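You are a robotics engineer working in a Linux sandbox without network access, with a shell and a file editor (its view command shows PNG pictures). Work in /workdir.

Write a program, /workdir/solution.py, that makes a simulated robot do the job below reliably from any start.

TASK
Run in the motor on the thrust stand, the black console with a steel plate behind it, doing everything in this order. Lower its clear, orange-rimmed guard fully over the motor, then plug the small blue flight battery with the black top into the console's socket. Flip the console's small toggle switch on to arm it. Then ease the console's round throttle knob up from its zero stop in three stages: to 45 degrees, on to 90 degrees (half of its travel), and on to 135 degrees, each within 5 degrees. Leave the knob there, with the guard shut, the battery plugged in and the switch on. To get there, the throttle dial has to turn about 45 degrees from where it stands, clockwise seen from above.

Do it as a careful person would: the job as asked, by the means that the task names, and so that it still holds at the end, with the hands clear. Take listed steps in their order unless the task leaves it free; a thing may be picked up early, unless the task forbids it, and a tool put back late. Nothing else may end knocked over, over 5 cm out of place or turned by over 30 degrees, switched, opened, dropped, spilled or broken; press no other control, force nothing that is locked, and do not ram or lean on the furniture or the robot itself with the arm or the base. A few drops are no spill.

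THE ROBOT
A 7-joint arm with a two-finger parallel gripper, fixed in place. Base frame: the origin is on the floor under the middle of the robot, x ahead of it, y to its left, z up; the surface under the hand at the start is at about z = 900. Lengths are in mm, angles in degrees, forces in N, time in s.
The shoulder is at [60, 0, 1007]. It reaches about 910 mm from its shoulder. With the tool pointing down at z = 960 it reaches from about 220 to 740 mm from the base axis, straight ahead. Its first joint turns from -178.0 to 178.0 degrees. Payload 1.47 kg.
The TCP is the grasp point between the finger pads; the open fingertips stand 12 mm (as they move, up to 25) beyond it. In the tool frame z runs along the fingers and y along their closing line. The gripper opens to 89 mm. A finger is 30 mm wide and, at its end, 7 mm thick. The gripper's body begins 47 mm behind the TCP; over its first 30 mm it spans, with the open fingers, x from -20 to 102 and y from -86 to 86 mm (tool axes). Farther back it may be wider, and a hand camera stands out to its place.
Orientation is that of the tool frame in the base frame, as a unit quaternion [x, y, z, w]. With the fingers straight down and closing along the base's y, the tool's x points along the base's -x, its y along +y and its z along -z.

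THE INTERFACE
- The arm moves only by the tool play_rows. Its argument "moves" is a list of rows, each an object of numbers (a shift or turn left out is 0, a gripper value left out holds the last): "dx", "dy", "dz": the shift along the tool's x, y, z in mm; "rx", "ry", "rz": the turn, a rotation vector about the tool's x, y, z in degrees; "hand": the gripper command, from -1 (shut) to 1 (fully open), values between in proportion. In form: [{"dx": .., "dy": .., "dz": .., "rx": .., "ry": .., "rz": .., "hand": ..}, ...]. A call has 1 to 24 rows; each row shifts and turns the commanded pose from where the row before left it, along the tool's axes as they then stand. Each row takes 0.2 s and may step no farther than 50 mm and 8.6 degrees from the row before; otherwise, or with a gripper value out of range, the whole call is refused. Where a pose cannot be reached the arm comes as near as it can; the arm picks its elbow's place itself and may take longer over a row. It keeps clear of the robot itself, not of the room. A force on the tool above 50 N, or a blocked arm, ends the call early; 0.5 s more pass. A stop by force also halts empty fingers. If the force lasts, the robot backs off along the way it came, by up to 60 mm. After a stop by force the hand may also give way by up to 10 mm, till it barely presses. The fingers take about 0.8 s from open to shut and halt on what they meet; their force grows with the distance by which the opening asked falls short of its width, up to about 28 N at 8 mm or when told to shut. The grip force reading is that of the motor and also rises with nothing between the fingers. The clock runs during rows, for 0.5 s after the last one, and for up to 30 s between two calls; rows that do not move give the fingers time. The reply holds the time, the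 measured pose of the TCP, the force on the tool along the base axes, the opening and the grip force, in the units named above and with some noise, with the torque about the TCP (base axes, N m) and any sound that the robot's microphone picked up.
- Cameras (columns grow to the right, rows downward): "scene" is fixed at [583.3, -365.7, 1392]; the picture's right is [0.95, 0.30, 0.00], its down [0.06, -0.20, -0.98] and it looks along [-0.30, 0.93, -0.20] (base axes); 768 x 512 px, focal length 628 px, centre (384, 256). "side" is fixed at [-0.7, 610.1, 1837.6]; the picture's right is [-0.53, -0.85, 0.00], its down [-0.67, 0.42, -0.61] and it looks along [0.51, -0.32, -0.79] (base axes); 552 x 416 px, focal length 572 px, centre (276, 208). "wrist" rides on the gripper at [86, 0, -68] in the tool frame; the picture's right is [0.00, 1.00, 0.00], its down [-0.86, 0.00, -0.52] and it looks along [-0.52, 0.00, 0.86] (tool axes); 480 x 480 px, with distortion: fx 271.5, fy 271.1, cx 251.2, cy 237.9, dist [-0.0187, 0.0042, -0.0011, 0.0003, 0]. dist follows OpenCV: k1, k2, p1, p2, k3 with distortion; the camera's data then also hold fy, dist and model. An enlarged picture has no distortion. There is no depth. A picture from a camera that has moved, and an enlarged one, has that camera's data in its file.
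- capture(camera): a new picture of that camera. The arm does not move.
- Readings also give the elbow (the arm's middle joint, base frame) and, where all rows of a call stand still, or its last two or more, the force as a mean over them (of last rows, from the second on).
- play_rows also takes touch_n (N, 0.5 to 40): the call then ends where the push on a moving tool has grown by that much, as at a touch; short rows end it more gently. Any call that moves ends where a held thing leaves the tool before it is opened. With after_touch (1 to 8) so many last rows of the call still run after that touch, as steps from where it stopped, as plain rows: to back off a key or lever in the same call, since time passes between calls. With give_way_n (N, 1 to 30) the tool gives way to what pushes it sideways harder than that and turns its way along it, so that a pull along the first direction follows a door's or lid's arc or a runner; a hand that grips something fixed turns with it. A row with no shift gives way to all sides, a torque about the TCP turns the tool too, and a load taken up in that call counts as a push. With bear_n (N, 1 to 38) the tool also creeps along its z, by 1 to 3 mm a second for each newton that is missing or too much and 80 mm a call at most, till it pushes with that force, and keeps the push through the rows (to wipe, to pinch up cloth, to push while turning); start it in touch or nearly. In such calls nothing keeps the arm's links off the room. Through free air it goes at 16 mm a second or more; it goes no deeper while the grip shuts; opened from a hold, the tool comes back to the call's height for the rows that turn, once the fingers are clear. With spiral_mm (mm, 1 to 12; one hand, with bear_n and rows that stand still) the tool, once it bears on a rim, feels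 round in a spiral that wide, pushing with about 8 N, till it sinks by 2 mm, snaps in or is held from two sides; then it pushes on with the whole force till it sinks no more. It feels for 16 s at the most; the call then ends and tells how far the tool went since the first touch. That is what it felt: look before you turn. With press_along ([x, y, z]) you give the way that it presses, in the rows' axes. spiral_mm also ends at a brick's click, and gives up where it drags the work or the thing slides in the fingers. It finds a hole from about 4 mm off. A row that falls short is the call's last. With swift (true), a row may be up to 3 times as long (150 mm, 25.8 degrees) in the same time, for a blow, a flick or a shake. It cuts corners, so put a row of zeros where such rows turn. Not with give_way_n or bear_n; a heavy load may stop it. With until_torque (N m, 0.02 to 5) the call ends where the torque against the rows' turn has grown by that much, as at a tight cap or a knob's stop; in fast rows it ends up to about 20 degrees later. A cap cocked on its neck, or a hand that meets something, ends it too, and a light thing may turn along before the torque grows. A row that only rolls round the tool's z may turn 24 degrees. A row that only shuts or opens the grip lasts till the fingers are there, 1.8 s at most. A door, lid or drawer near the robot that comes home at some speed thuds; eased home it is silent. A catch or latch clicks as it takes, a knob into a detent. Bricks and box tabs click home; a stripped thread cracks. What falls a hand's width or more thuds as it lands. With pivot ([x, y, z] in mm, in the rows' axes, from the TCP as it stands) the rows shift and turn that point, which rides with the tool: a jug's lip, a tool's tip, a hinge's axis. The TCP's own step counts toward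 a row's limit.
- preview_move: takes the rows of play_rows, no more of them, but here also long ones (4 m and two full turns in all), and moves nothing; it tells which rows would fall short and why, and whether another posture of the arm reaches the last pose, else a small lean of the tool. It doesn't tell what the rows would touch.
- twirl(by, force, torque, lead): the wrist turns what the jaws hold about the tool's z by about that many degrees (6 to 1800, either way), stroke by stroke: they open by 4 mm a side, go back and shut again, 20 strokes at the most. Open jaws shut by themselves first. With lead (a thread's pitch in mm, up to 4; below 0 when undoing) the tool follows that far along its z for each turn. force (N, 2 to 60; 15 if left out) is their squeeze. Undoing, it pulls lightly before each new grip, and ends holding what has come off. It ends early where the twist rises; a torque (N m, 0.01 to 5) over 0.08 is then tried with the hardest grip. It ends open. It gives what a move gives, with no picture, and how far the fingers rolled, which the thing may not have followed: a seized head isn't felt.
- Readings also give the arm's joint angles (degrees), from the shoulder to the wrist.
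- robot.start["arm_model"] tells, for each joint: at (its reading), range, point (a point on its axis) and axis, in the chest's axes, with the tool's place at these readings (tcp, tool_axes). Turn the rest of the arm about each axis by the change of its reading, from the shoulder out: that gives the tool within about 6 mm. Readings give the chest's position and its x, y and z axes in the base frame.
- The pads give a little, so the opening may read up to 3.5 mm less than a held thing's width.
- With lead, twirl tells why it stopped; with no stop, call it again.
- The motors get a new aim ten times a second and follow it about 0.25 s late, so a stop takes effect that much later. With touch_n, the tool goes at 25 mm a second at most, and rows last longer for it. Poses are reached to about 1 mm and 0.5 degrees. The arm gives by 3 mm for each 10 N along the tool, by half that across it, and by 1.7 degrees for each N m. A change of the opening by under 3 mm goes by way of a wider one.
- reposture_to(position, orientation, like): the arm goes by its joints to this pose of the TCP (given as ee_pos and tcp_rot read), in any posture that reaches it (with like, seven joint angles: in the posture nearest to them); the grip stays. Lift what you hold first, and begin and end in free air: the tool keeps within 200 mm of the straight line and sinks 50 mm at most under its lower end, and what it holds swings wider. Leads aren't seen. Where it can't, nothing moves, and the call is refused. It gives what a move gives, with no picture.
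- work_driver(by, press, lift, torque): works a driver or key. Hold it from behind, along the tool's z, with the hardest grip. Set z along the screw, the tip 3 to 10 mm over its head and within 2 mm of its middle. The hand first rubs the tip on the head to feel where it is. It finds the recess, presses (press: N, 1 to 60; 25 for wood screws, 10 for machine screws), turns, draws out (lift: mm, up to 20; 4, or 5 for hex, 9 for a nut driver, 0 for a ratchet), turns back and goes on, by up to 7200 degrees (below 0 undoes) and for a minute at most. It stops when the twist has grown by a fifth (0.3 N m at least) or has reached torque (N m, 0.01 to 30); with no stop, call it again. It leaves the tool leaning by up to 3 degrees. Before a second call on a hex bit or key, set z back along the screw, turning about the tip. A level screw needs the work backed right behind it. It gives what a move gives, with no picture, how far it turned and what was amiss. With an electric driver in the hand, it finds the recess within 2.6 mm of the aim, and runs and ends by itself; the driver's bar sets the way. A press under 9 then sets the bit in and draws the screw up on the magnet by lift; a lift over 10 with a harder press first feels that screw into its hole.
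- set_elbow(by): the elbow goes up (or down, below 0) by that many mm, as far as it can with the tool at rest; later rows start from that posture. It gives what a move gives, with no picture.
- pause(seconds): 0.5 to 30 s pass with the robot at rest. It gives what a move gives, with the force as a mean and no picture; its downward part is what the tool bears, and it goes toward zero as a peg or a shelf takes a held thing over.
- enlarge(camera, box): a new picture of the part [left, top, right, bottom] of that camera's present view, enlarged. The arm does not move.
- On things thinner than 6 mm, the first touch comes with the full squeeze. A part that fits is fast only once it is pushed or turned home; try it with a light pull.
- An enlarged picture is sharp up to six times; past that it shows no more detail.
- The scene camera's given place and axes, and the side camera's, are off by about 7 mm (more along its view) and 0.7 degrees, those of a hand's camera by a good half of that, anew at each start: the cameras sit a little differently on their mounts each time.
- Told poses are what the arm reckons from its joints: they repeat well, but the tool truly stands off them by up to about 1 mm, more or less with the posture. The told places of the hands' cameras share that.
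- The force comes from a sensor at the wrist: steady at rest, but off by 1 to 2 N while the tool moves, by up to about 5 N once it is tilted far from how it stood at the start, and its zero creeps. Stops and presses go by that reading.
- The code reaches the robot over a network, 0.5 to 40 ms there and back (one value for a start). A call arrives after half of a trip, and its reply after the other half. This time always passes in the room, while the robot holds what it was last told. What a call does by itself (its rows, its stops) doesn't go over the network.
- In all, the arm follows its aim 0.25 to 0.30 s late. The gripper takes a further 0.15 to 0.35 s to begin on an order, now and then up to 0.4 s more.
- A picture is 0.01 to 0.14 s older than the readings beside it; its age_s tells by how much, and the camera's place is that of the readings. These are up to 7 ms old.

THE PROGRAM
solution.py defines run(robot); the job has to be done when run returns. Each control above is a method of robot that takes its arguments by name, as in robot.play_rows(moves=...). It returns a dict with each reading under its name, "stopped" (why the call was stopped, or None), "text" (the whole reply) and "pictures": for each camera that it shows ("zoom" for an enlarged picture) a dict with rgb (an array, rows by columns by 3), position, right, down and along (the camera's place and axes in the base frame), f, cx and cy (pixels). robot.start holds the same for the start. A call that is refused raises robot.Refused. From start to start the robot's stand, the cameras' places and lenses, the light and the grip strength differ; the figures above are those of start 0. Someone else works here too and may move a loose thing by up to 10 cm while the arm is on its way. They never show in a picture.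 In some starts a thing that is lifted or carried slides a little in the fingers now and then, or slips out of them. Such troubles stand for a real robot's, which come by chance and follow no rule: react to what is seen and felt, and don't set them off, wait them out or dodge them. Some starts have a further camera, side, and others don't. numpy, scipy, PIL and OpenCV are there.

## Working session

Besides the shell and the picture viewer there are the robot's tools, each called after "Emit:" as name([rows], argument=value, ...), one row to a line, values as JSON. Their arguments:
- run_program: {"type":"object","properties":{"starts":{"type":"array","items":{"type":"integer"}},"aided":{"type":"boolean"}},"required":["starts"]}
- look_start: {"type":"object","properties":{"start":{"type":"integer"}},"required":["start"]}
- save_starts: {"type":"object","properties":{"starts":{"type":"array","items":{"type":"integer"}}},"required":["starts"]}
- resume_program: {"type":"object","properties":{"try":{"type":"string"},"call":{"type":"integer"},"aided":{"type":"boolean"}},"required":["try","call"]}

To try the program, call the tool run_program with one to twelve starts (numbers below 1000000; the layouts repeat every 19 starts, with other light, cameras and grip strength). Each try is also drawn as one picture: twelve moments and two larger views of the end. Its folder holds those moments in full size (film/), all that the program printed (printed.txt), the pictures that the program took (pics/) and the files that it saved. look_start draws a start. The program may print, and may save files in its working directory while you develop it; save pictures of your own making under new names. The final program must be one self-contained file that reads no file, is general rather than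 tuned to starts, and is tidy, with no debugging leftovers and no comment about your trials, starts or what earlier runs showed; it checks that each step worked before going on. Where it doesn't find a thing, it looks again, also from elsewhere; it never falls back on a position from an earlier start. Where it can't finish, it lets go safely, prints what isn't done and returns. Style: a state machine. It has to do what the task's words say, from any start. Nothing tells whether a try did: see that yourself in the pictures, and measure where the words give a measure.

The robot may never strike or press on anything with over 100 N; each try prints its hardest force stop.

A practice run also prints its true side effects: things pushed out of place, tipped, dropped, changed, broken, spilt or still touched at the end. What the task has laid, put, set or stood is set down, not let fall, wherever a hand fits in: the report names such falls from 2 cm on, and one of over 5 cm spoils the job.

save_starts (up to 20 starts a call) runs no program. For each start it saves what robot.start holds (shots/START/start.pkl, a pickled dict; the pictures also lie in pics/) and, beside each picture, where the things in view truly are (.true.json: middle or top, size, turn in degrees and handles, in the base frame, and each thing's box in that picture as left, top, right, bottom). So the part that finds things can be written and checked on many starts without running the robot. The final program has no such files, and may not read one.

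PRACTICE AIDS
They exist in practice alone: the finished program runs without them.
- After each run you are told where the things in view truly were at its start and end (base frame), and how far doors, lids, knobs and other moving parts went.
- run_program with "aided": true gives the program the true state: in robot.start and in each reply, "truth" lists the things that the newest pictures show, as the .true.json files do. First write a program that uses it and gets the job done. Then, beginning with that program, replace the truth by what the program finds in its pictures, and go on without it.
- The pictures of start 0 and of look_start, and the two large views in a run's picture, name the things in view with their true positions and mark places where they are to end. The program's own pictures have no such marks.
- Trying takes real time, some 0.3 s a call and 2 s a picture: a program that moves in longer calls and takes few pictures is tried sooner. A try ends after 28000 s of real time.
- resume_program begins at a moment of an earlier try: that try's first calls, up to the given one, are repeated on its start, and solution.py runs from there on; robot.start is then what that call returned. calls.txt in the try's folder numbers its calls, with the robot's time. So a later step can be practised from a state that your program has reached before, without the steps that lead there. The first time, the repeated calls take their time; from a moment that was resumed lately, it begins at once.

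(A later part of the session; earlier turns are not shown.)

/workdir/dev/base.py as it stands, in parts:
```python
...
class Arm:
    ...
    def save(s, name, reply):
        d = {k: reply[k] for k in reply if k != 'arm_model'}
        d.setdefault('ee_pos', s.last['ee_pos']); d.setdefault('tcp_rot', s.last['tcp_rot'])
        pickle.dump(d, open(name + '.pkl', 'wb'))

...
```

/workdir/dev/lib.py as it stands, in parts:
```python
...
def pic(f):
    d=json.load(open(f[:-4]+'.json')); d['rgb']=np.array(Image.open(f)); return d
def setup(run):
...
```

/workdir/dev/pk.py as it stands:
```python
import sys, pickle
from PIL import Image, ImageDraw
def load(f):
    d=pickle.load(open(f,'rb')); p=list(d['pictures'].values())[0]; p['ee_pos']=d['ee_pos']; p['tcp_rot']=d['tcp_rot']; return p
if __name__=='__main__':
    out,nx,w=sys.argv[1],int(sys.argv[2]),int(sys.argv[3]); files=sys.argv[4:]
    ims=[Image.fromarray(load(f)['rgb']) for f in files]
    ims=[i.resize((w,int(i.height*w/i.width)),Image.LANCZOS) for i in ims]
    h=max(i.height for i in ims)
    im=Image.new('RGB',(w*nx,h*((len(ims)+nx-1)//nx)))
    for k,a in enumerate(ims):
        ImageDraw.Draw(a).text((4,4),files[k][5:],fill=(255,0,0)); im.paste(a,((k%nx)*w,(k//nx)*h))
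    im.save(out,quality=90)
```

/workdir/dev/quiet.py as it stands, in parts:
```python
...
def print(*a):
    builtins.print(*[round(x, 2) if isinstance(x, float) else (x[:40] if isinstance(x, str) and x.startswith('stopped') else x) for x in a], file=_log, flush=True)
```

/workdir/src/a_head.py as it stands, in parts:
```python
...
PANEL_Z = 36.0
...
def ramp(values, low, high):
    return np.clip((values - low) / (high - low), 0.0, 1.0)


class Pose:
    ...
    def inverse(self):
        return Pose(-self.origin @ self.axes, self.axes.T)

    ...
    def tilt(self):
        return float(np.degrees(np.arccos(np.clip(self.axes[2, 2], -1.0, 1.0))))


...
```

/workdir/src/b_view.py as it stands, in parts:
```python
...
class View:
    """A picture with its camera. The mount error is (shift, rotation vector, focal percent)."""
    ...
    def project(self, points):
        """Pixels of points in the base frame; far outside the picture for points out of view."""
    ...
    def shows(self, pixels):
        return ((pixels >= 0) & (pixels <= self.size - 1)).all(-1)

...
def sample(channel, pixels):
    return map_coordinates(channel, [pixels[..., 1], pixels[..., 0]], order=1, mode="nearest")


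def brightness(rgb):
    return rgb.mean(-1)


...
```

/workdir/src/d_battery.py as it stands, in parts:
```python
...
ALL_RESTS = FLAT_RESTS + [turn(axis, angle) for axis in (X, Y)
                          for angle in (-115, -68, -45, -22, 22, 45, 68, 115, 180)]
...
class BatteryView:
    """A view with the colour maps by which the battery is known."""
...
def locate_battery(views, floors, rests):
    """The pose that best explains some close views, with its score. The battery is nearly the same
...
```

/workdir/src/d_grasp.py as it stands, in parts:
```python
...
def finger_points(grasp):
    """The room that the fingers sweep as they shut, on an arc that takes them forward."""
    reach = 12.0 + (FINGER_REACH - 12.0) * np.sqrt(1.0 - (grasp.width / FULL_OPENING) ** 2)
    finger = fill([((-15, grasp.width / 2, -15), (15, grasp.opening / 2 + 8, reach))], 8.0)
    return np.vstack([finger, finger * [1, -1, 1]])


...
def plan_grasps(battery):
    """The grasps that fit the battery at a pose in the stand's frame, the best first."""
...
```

View /workdir/runs/026_start107/film.png

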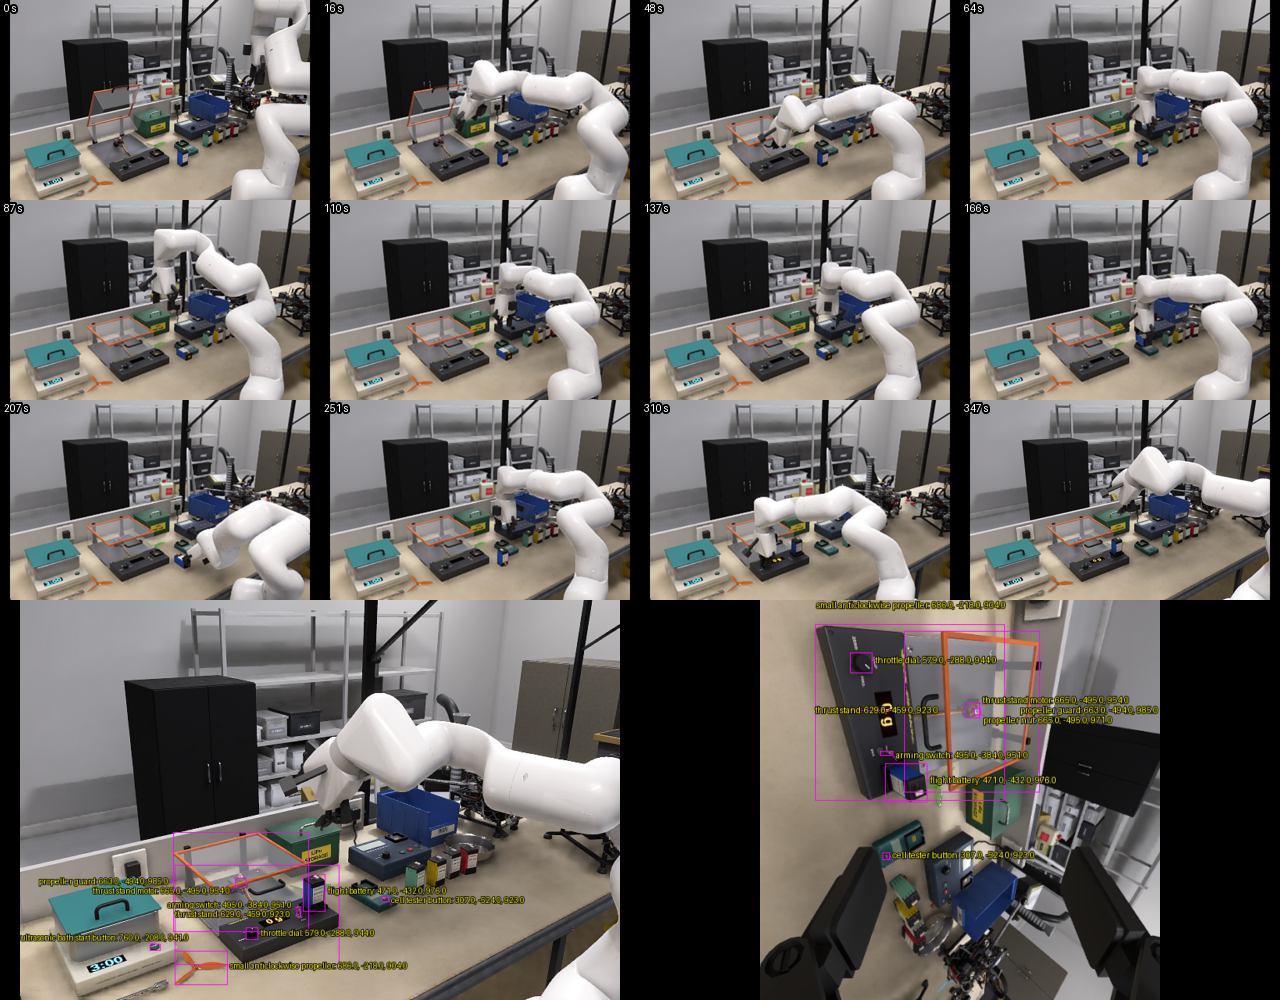

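```bash
cd /workdir && ls runs/026_start107 runs/026_start107/pics | head -80; sed -n 30,150p runs/026_start107/calls.txt | cut -c1-170
```

```text
runs/026_start107:
calls.txt
film
film.png
pics
printed.txt
solution.py

runs/026_start107/pics:
000_scene.json
000_scene.png
000_side.json
000_side.png
000_wrist.json
000_wrist.png
001_scene.json
001_scene.png
002_wrist.json
002_wrist.png
003_side.json
003_side.png
006_wrist.json
006_wrist.png
008_zoom.json
008_zoom.png
010_zoom.json
010_zoom.png
013_zoom.json
013_zoom.png
015_zoom.json
015_zoom.png
017_zoom.json
017_zoom.png
022_wrist.json
022_wrist.png
023_zoom.json
023_zoom.png
038_wrist.json
038_wrist.png
039_zoom.json
039_zoom.png
042_wrist.json
042_wrist.png
045_zoom.json
045_zoom.png
047_zoom.json
047_zoom.png
051_zoom.json
051_zoom.png
065_wrist.json
065_wrist.png
066_zoom.json
066_zoom.png
070_wrist.json
070_wrist.png
072_zoom.json
072_zoom.png
074_zoom.json
074_zoom.png
077_zoom.json
077_zoom.png
079_zoom.json
079_zoom.png
087_zoom.json
087_zoom.png
097_wrist.json
097_wrist.png
098_zoom.json
098_zoom.png
101_wrist.json
101_wrist.png
104_zoom.json
104_zoom.png
106_zoom.json
106_zoom.png
109_zoom.json
109_zoom.png
111_zoom.json
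111_zoom.png
118_zoom.json
30 53.3 s set_elbow
31 53.3 s capture
32 53.5 s enlarge
33 55.5 s play_rows
34 56.3 s set_elbow
35 56.3 s capture
36 58.9 s play_rows
37 58.9 s enlarge
38 61.1 s play_rows
39 61.1 s enlarge
40 64.0 s play_rows
41 65.2 s play_rows
42 65.2 s enlarge
43 67.8 s play_rows
44 69.9 s play_rows
45 71.9 s play_rows
46 73.7 s play_rows
47 75.2 s play_rows
48 76.8 s play_rows
49 78.3 s play_rows
50 81.0 s reposture_to
51 82.3 s play_rows
52 83.7 s set_elbow
53 83.7 s capture
54 83.9 s enlarge
55 85.8 s play_rows
56 86.6 s set_elbow
57 86.6 s capture
58 89.2 s play_rows
59 89.2 s enlarge
60 91.4 s play_rows
61 91.4 s enlarge
62 96.7 s play_rows
63 96.7 s enlarge
64 99.5 s play_rows
65 99.5 s enlarge
66 104.0 s play_rows
67 107.2 s reposture_to
68 107.2 s preview_move
69 109.5 s play_rows
70 111.8 s play_rows
71 111.8 s enlarge
72 114.6 s play_rows
73 116.2 s play_rows
74 117.7 s play_rows
75 119.1 s play_rows
76 121.2 s reposture_to
77 122.4 s play_rows
78 123.8 s set_elbow
79 123.8 s capture
80 124.0 s enlarge
81 125.9 s play_rows
82 126.7 s set_elbow
83 126.7 s capture
84 129.4 s play_rows
85 129.4 s enlarge
86 131.6 s play_rows
87 131.6 s enlarge
88 137.1 s play_rows
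89 137.1 s enlarge
90 139.7 s play_rows
91 139.7 s enlarge
92 144.3 s play_rows
93 145.8 s reposture_to
94 145.8 s preview_move
95 148.1 s play_rows
96 150.4 s play_rows
97 150.4 s enlarge
98 153.1 s play_rows
99 155.1 s play_rows
100 155.2 s preview_move
101 160.5 s play_rows
102 165.9 s play_rows
103 168.0 s play_rows
104 172.0 s play_rows
105 173.3 s play_rows
106 174.8 s play_rows
107 176.3 s play_rows
108 178.4 s reposture_to
109 179.2 s play_rows
110 180.5 s set_elbow
111 180.5 s capture
112 180.7 s enlarge
113 182.5 s play_rows
114 183.3 s set_elbow
115 183.3 s capture
116 186.0 s play_rows
117 186.0 s enlarge
118 188.2 s play_rows
119 188.2 s enlarge
120 193.6 s play_rows
121 193.6 s enlarge
122 196.2 s play_rows
123 196.2 s enlarge
124 200.7 s play_rows
125 204.6 s reposture_to
126 204.6 s preview_move
127 205.7 s play_rows
128 207.2 s play_rows
129 207.2 s enlarge
130 209.9 s play_rows
131 211.4 s play_rows
132 211.6 s preview_move
133 216.9 s play_rows
134 222.2 s play_rows
135 226.3 s play_rows
136 227.7 s play_rows
137 229.4 s play_rows
138 230.7 s play_rows
139 233.6 s reposture_to
140 234.8 s play_rows
141 236.2 s set_elbow
142 236.2 s capture
143 236.4 s enlarge
144 238.3 s play_rows
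145 239.1 s set_elbow
146 239.1 s capture
147 241.6 s play_rows
148 241.6 s enlarge
149 243.8 s play_rows
150 243.8 s enlarge
```

```bash
cd /workdir && ls runs/026_start107/pics | grep png | tr '\n' ' '; python3 - <<'EOF'
from PIL import Image
import glob
names=['051_zoom','072_zoom','074_zoom','087_zoom','104_zoom','106_zoom','118_zoom']
fs=sorted(glob.glob('/workdir/runs/026_start107/pics/*zoom.png'))
fs=[f for f in fs if 50<=int(f.split('/')[-1][:3])<=175]
print([f.split('/')[-1] for f in fs])
ims=[Image.open(f).convert('RGB').resize((300,300)) for f in fs]
W=6
sheet=Image.new('RGB',(300*W,300*((len(ims)+W-1)//W)))
for i,im in enumerate(ims): sheet.paste(im,(300*(i%W),300*(i//W)))
sheet.save('/workdir/v/s107.png')
EOF
```

```text
000_scene.png 000_side.png 000_wrist.png 001_scene.png 002_wrist.png 003_side.png 006_wrist.png 008_zoom.png 010_zoom.png 013_zoom.png 015_zoom.png 017_zoom.png 022_wrist.png 023_zoom.png 038_wrist.png 039_zoom.png 042_wrist.png 045_zoom.png 047_zoom.png 051_zoom.png 065_wrist.png 066_zoom.png 070_wrist.png 072_zoom.png 074_zoom.png 077_zoom.png 079_zoom.png 087_zoom.png 097_wrist.png 098_zoom.png 101_wrist.png 104_zoom.png 106_zoom.png 109_zoom.png 111_zoom.png 118_zoom.png 135_wrist.png 136_zoom.png 139_wrist.png 142_zoom.png 144_zoom.png 146_zoom.png 149_zoom.png 156_zoom.png 171_wrist.png 172_zoom.png 175_wrist.png 177_zoom.png 179_zoom.png 183_zoom.png 188_zoom.png 192_zoom.png 210_zoom.png 213_wrist.png 214_zoom.png 223_wrist.png 224_zoom.png 228_zoom.png 238_zoom.png 248_zoom.png 257_zoom.png 261_wrist.png 262_zoom.png ['051_zoom.png', '066_zoom.png', '072_zoom.png', '074_zoom.png', '077_zoom.png', '079_zoom.png', '087_zoom.png', '098_zoom.png', '104_zoom.png', '106_zoom.png', '109_zoom.png', '111_zoom.png', '118_zoom.png', '136_zoom.png',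 '142_zoom.png', '144_zoom.png', '146_zoom.png', '149_zoom.png', '156_zoom.png', '172_zoom.png']
```

View /workdir/v/s107.png

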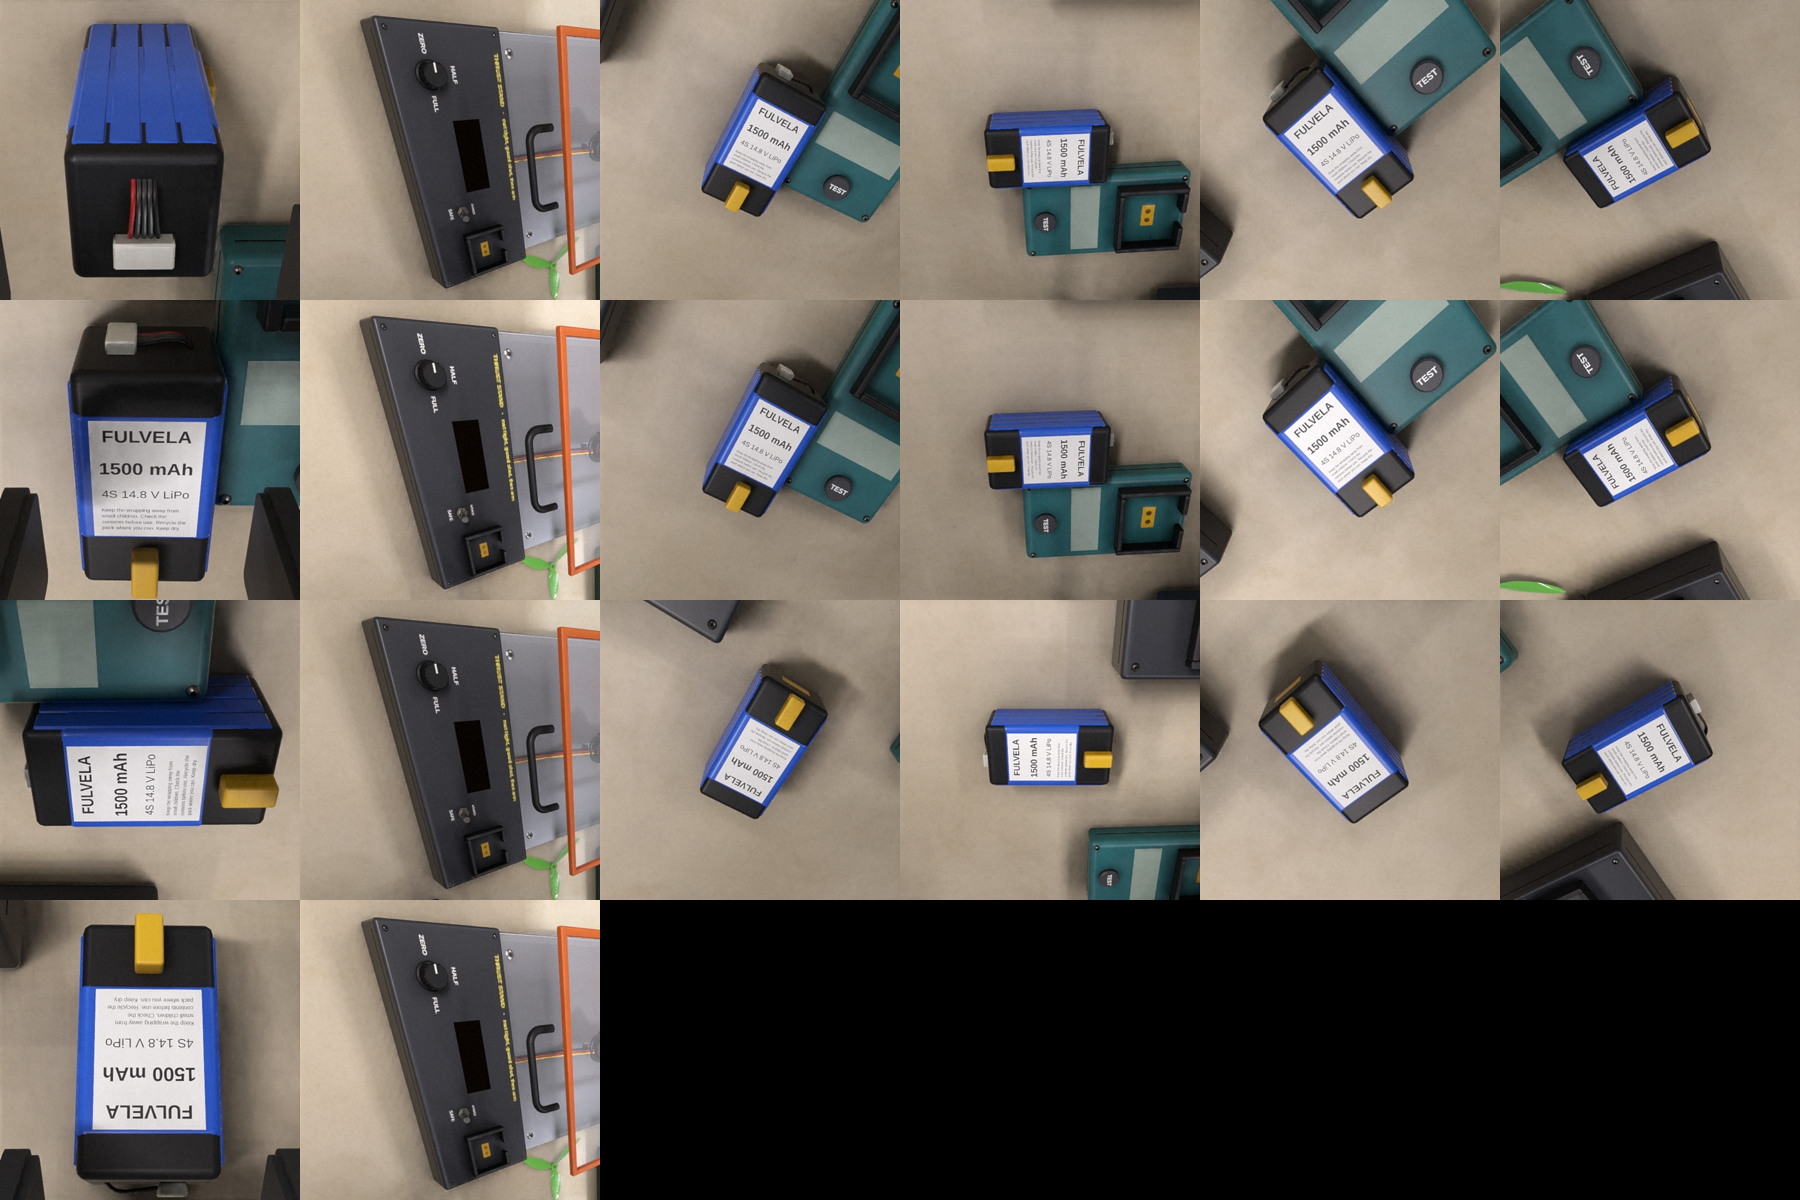

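```bash
cd /workdir && ls dev; cat runs/026_start107/pics/072_zoom.json; grep -l "slipped\|DROP" runs/*/printed.txt runs/*/log.txt 2>/dev/null
```

```text
ba.py
ba2.py
base.py
build.sh
cal.pkl
final.sh
kin.py
lg.sh
lib.py
meas.py
meas2.py
old_job.py
pk.py
quiet.py
sheet.py
t_c2.py
t_cal.py
t_con.py
t_disp.py
t_ex.py
t_face.py
t_hand.py
t_hold.py
t_ik.py
t_knob.py
t_lvl.py
t_marg.py
t_plan.py
t_rim.py
x_blind.py
x_drop.py
x_grid.py
x_prev.py
x_probe.py
x_push.py
x_weak.py
{"position": [424.1, -502.6, 1151.5], "right": [-0.265, -0.964, 0.0227], "down": [-0.8411, 0.2425, 0.4836], "along": [-0.4717, 0.109, -0.875], "f": 667.4, "cx": 248.1, "cy": 341.2, "age_s": 0.032}runs/026_start107/printed.txt
runs/018_start0/log.txt
runs/018_start1/log.txt
runs/018_start4/log.txt
runs/018_start6/log.txt
runs/019_start1/log.txt
runs/019_start7/log.txt
runs/019_start8/log.txt
runs/019_start9/log.txt
runs/020_start10/log.txt
runs/020_start11/log.txt
runs/020_start7/log.txt
runs/021_start10/log.txt
runs/021_start13/log.txt
runs/021_start16/log.txt
runs/023_start1/log.txt
```

```bash
cd /workdir && cat dev/t_ex.py; cat dev/lib.py | head -60; cat dev/t_plan.py; cat dev/t_cal.py
```

```text
exec(open('dev/lib.py').read())
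run=sys.argv[1]; st,m,fs=setup(run)
views=[BatteryView(View(pic(f'{run}/pics/{n}_zoom.png'),m)) for n in sys.argv[2:]]
floors=st.origin[2]+np.array([0,PANEL_Z])
seeds=[]
for v in views:
    print(v.blue_spots())
    for px in v.blue_spots()[:2]: seeds+=resting_poses(v.view,px,floors)
sc=battery_scores(views,np.array([s.origin for s in seeds]),np.array([s.axes for s in seeds]))
for k in np.argsort(-sc)[:6]: print(sc[k],show(seeds[k],st),(st.inverse()*seeds[k]).axes[:,2])
s,p=search_battery(views,seeds,[4,4,4,4,4,6]); print(s,show(p,st),(st.inverse()*p).axes[:,2])
q=fit_battery(views,p,p,np.full(6,20.)); print(battery_score(views,q),[v.outline_match(q) for v in views],show(q,st),(st.inverse()*q).axes[:,2])
for v in views: print(v.tally(q.origin[None],q.axes[None])[...,0].round(1).tolist())
Image.fromarray(np.hstack([overlay(v,q) for v in views]+[cv2.resize(np.dstack([views[1].colours[c] for c in ('light','dark','blue')])*255,(400,400)).astype('u1')])).save('v/a.png')
import sys,time,pickle,json,glob
sys.path.insert(0,'dev')
from pk import load
exec(''.join(open(f'src/{n}.py').read() for n in ('a_head','b_view','c_stand','d_battery','d_grasp')))
np.set_printoptions(precision=2,suppress=True)
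def overlay(v,pose,crop=True):
    im=v.view.rgb.astype('u1').copy()
    u=v.view.project(pose(corners(BODY))); c=(u.max(0)+u.min(0))/2; h=(u.max(0)-u.min(0)).max()/2+15; k=400/(2*h)
    A=np.array([[k,0,200-k*c[0]],[0,k,200-k*c[1]]]); im=cv2.warpAffine(im,A,(400,400),flags=cv2.INTER_CUBIC)
    f=lambda p:tuple(int(round(x)) for x in A@[*p,1])
    for r in v.edges(pose,1.5):
        cv2.circle(im,f(v.view.project(pose(r[:3]))),1,(255,0,0),-1); cv2.circle(im,f(r[3:5]),1,(0,255,0),-1)
    return im
def show(p,st): 
    q=st.inverse()*p; return f'{q.origin} rv {turn_between(np.eye(3),q.axes)}'

from PIL import Image
import os
def pic(f):
    d=json.load(open(f[:-4]+'.json')); d['rgb']=np.array(Image.open(f)); return d
def setup(run):
    c=run+'/cal.pkl'
    fs=sorted(glob.glob(run+'/pics/*.png'))
    if not os.path.exists(c):
        z=[f for f in fs if 'zoom' in f][:5]; w=[f for f in fs if 'wrist' in f and f<z[0]][-1]
        s,st=search_console(View(pic(w)))
        st,m=calibrate([View(pic(f)) for f in z],st)
        pickle.dump((st.origin,st.axes,m),open(c,'wb'))
    o,a,m=pickle.load(open(c,'rb'))
    return Pose(o,a),m,fs
def tool_of(f,run):
    w=View(pic(run+'/pics/000_wrist.png')); v=View(pic(f))
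    # nominal start tool: fingers down
    return v.told
exec(open('dev/lib.py').read())
np.set_printoptions(precision=1,suppress=True)
def rest(x,y,floor,R,yaw):
    A=turn(Z,yaw)@R; h=floor+middle_height(A); return Pose(np.array([x,y,h])-A@BODY_MIDDLE,A)
for name,b in (('home',rest(169,-230,0,np.eye(3),0)),('socket',rest(91,-134,36,np.eye(3),0)),('real',rest(167,-147,0,turn(Y,90),64)),('keydown',rest(169,-230,0,turn(X,-97),180)),
   ('lying',rest(97,-285,0,turn(X,-97),0)),('lying by console',rest(60,-212,0,turn(Y,90),0)),('lying right',rest(175,-140,0,turn(Y,90),10)),('lying right2',rest(146,-140,0,turn(Y,90),90)),('on console',rest(-10,-135,36,turn(Y,90),0)),('leaning',rest(150,-140,0,turn(Y,-45),0))):
    t=time.time(); P=plan_grasps(b); t1=time.time()-t
    if not P: print(name,'none'); continue
    g=P[0]; tool=b*g.approach
    t=time.time(); W=plan_set_downs(tool,g.grip.inverse(),[[169,-230]]); 
    print(name,dict(collections.Counter(g.kind for g in P)),round(t1,2),g.kind,'z',tool.axes[:,2],'x',tool.axes[:,0],'open',round(g.opening),'|',len(W),round(time.time()-t,2),W and W[0][-1].axes[:,2],W and (W[0][-1]*g.grip.inverse()).axes[:,2])
from lib import *
ims=[]
for r,s in {'runs/004_start1':(629,-459,-135.),'runs/004_start3':(494,523,-45.)}.items():
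    st=Pose([s[0]+6,s[1]-5,900],turn(Z,s[2]+1))
    for idx in ((0,1,2,4),(1,2,3,5),(0,1,2,3,4,5)):
        t=time.time(); stand,mount=calibrate([View(load(f'{r}/con{i}_z0.pkl')) for i in idx],st)
        print(stand.origin,bearing(stand.axes[:,0]),mount,time.time()-t)
    print('knob',[knob_angle(View(load(f'{r}/con{i}_z2.pkl'),mount),stand) for i in range(6)])
    V=[BatteryView(View(load(f'{r}/bat{i}_z0.pkl'),mount)) for i in range(3)]
    ov=BatteryView(View(load(f'{r}/over.pkl'),mount))
    for v in [ov]+V:
        for px in v.blue_spots():
            t=time.time(); sc,p=search_battery([v],resting_poses(v.view,px,[900.]),[3,3,1,1,1,6]); print(' spot',px,f'{sc:.2f}',show(p,stand),f'{time.time()-t:.1f}')
    p=fit_battery(V,p,p,np.array([20.]*6)); print(show(p,stand),battery_score(V,p))
    for v in V:
        a=stand*Pose([170,-229,0],np.eye(3)); q=fit_battery([v],p,a,np.array([20,20,.3,.3,.3,20])); print('  single',show(q,stand),battery_score([v],q))
    ims+= [overlay(v,p) for v in V]
r='runs/005_start3'
print('guard',[guard_angle(View(load(f'{r}/{n}.pkl'),mount),stand) for n in ('guard0','guard0_z0','guard1','guard1_z0','guard2','guard4','guard5','bat3','end','con2')])
print('knob',[knob_angle(View(load(f'{r}/kn{i}b_z0.pkl'),mount),stand) for i in range(3)])
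v=BatteryView(View(load(f'{r}/bat1.pkl'),mount)); q=fit_battery([v],p,p,np.array([20,1,20,1,20,1])); print(show(q,stand),battery_score([v],q)); ims.append(overlay(v,q)); ims.append(ims[-1]*0)
cv2.imwrite('v/a.png',np.vstack([np.hstack(ims[:4]),np.hstack(ims[4:])])[...,::-1])
```

```bash
cd /workdir && cat > dev/t_bare.py <<'EOF'
exec(open('dev/lib.py').read())
def bare(view):
    rgb = cv2.GaussianBlur(view.rgb, (0, 0), 2.0)
    level = brightness(rgb)
    tint = rgb / (level[..., None] + 1.0)
    lit = level > 0.7 * np.percentile(level, 80)
    unlike = np.linalg.norm(tint - np.median(tint[lit], axis=0), axis=-1)
    return ramp(unlike, 0.12, 0.08) * ramp(level / np.median(level[lit]), 0.25, 0.4)
ims=[]
for run in ['026_start107','018_start0','018_start4','019_start8','020_start11','021_start13','021_start16','023_start1']:
    fs=sorted(glob.glob(f'runs/{run}/pics/*.png'))
    # zooms following the 2nd find_battery wide look
    n=[f.split('/')[-1] for f in fs]
    seq=''.join('w' if 'wrist' in x else 'z' if 'zoom' in x else 's' for x in n)
    import re
    m=[m for m in re.finditer('wzwzzzz',seq)]
    if not m: print(run,seq); continue
    i=m[0].start()+3
    if len(m)>0 and run!='x':
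        for f in fs[i:i+4:2]:
            v=View(pic(f)); b=bare(v)
            ims.append(np.hstack([cv2.resize(v.rgb,(220,220)),cv2.resize(np.dstack([b*255]*3),(220,220))]).astype('u1'))
while len(ims)%4: ims.append(ims[0]*0)
Image.fromarray(np.vstack([np.hstack(ims[k:k+4]) for k in range(0,len(ims),4)])).save('v/a.png')
EOF
python3 dev/t_bare.py
```

```text
(no output)
```

View /workdir/v/a.png

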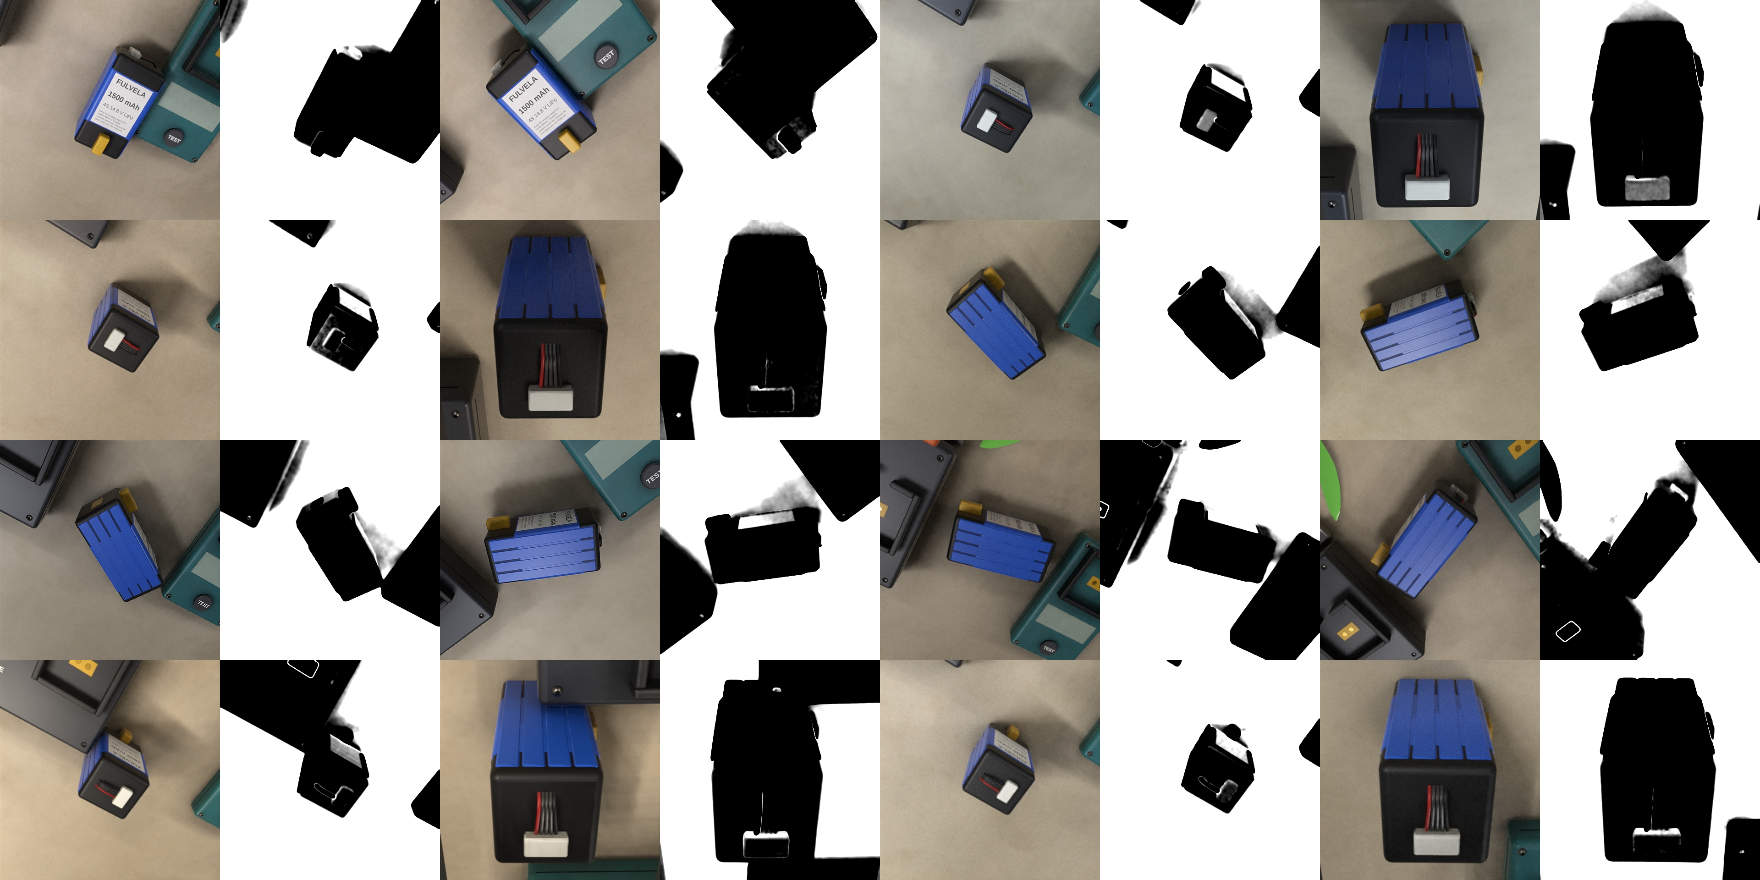

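```bash
cd /workdir && cat > dev/t_bare2.py <<'EOF'
exec(open('dev/lib.py').read())
import re
def bare(view):
    rgb = cv2.GaussianBlur(view.rgb, (0, 0), 2.0)
    level = brightness(rgb)
    tint = rgb / (level[..., None] + 1.0)
    lit = level > 0.7 * np.percentile(level, 80)
    unlike = np.linalg.norm(tint - np.median(tint[lit], axis=0), axis=-1)
    return ((unlike < 0.1) & (level > 0.28 * np.median(level[lit]))).astype(np.float32)
for run in sys.argv[1:]:
    st,m,fs=setup('runs/'+run)
    seq=''.join('w' if 'wrist' in x else 'z' if 'zoom' in x else 's' for x in fs)
    for mm in re.finditer('wzwzzzzz',seq):
        i=mm.start()+3
        views=[BatteryView(View(pic(f),m)) for f in fs[i:i+4]]
        sc,p=locate_battery(views,st.origin[2]+np.array([0,PANEL_Z]),ALL_RESTS)
        b=st.inverse()*p
        if b.tilt()<5: continue
        print(run,fs[i][-12:],round(sc,2),b.origin,b.axes[:,2],b.axes[:,1])
        masks=[bare(v.view) for v in views]
        seen=collections.Counter()
        for g in plan_grasps(b):
            seen[g.kind]+=1
            if seen[g.kind]>4: continue
            pts=(b*g.approach)(finger_points(g)); pts=pts[pts[:,2]<32]
            free=np.max([sample(k,v.view.project(st(pts)))*v.view.shows(v.view.project(st(pts))) for k,v in zip(masks,views)],axis=0)
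            print('   ',g.kind,(b*g.approach).axes[:,2],round(g.opening),len(pts),int((free<0.5).sum()))
EOF
python3 dev/t_bare2.py 026_start107 019_start8 020_start11 021_start13
```

```text
026_start107 072_zoom.png 0.93 [ 221.   -217.98   17.15] [-0.03  1.   -0.01] [0.02 0.01 1.  ]
    across [-0.02 -0.01 -1.  ] 50 120 80
    across [-0.02 -0.01 -1.  ] 50 120 80
    across [-0.02 -0.01 -1.  ] 50 90 60
    across [-0.02 -0.01 -1.  ] 50 90 60
    lengthwise [-0.02 -0.01 -1.  ] 89 120 14
    lengthwise [-0.02 -0.01 -1.  ] 89 90 11
    lengthwise [-0.02 -0.01 -1.  ] 89 120 14
    lengthwise [-0.02 -0.01 -1.  ] 89 90 11
    leaning [ 0.   -0.5  -0.86] 50 96 63
    leaning [ 0.   -0.5  -0.86] 50 69 45
    leaning [ 0.01 -0.71 -0.7 ] 50 120 73
    leaning [-0.22 -0.51 -0.83] 58 96 80
026_start107 104_zoom.png 0.92 [ 221.02 -217.98   16.5 ] [-0.03  1.   -0.01] [0.02 0.01 1.  ]
    across [-0.02 -0.01 -1.  ] 50 120 80
    across [-0.02 -0.01 -1.  ] 50 120 80
    across [-0.02 -0.01 -1.  ] 50 90 60
    across [-0.02 -0.01 -1.  ] 50 90 60
    lengthwise [-0.02 -0.01 -1.  ] 89 121 14
    lengthwise [-0.02 -0.01 -1.  ] 89 102 12
    lengthwise [-0.02 -0.01 -1.  ] 89 121 14
    lengthwise [-0.02 -0.01 -1.  ] 89 102 12
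    leaning [-0.   -0.51 -0.86] 50 99 65
    leaning [-0.   -0.51 -0.86] 50 74 48
    leaning [ 0.01 -0.71 -0.7 ] 50 120 73
    leaning [ 0.01 -0.71 -0.7 ] 50 90 53
026_start107 142_zoom.png 0.91 [ 169.19 -190.74   16.92] [-0.   -1.   -0.01] [-0.01 -0.01  1.  ]
    leaning [ 0.01  0.71 -0.7 ] 50 120 32
    leaning [ 0.01  0.71 -0.7 ] 50 90 22
    leaning [ 0.01  0.51 -0.86] 50 69 22
    leaning [ 0.01  0.51 -0.86] 50 96 30
    across [ 0.01  0.01 -1.  ] 50 120 40
    across [ 0.01  0.01 -1.  ] 50 120 40
    across [ 0.01  0.01 -1.  ] 50 90 30
    across [ 0.01  0.01 -1.  ] 50 90 30
    lengthwise [ 0.01  0.01 -1.  ] 89 120 9
    lengthwise [ 0.01  0.01 -1.  ] 89 120 9
    lengthwise [ 0.01  0.01 -1.  ] 89 91 8
    lengthwise [ 0.01  0.01 -1.  ] 89 91 8Traceback (most recent call last):
  File "/workdir/dev/t_bare2.py", line 17, in <module>
    b=st.inverse()*p
      ~~~~~~~~~~~~^~
  File "<string>", line 123, in __mul__
AttributeError: 'NoneType' object has no attribute 'origin'
```

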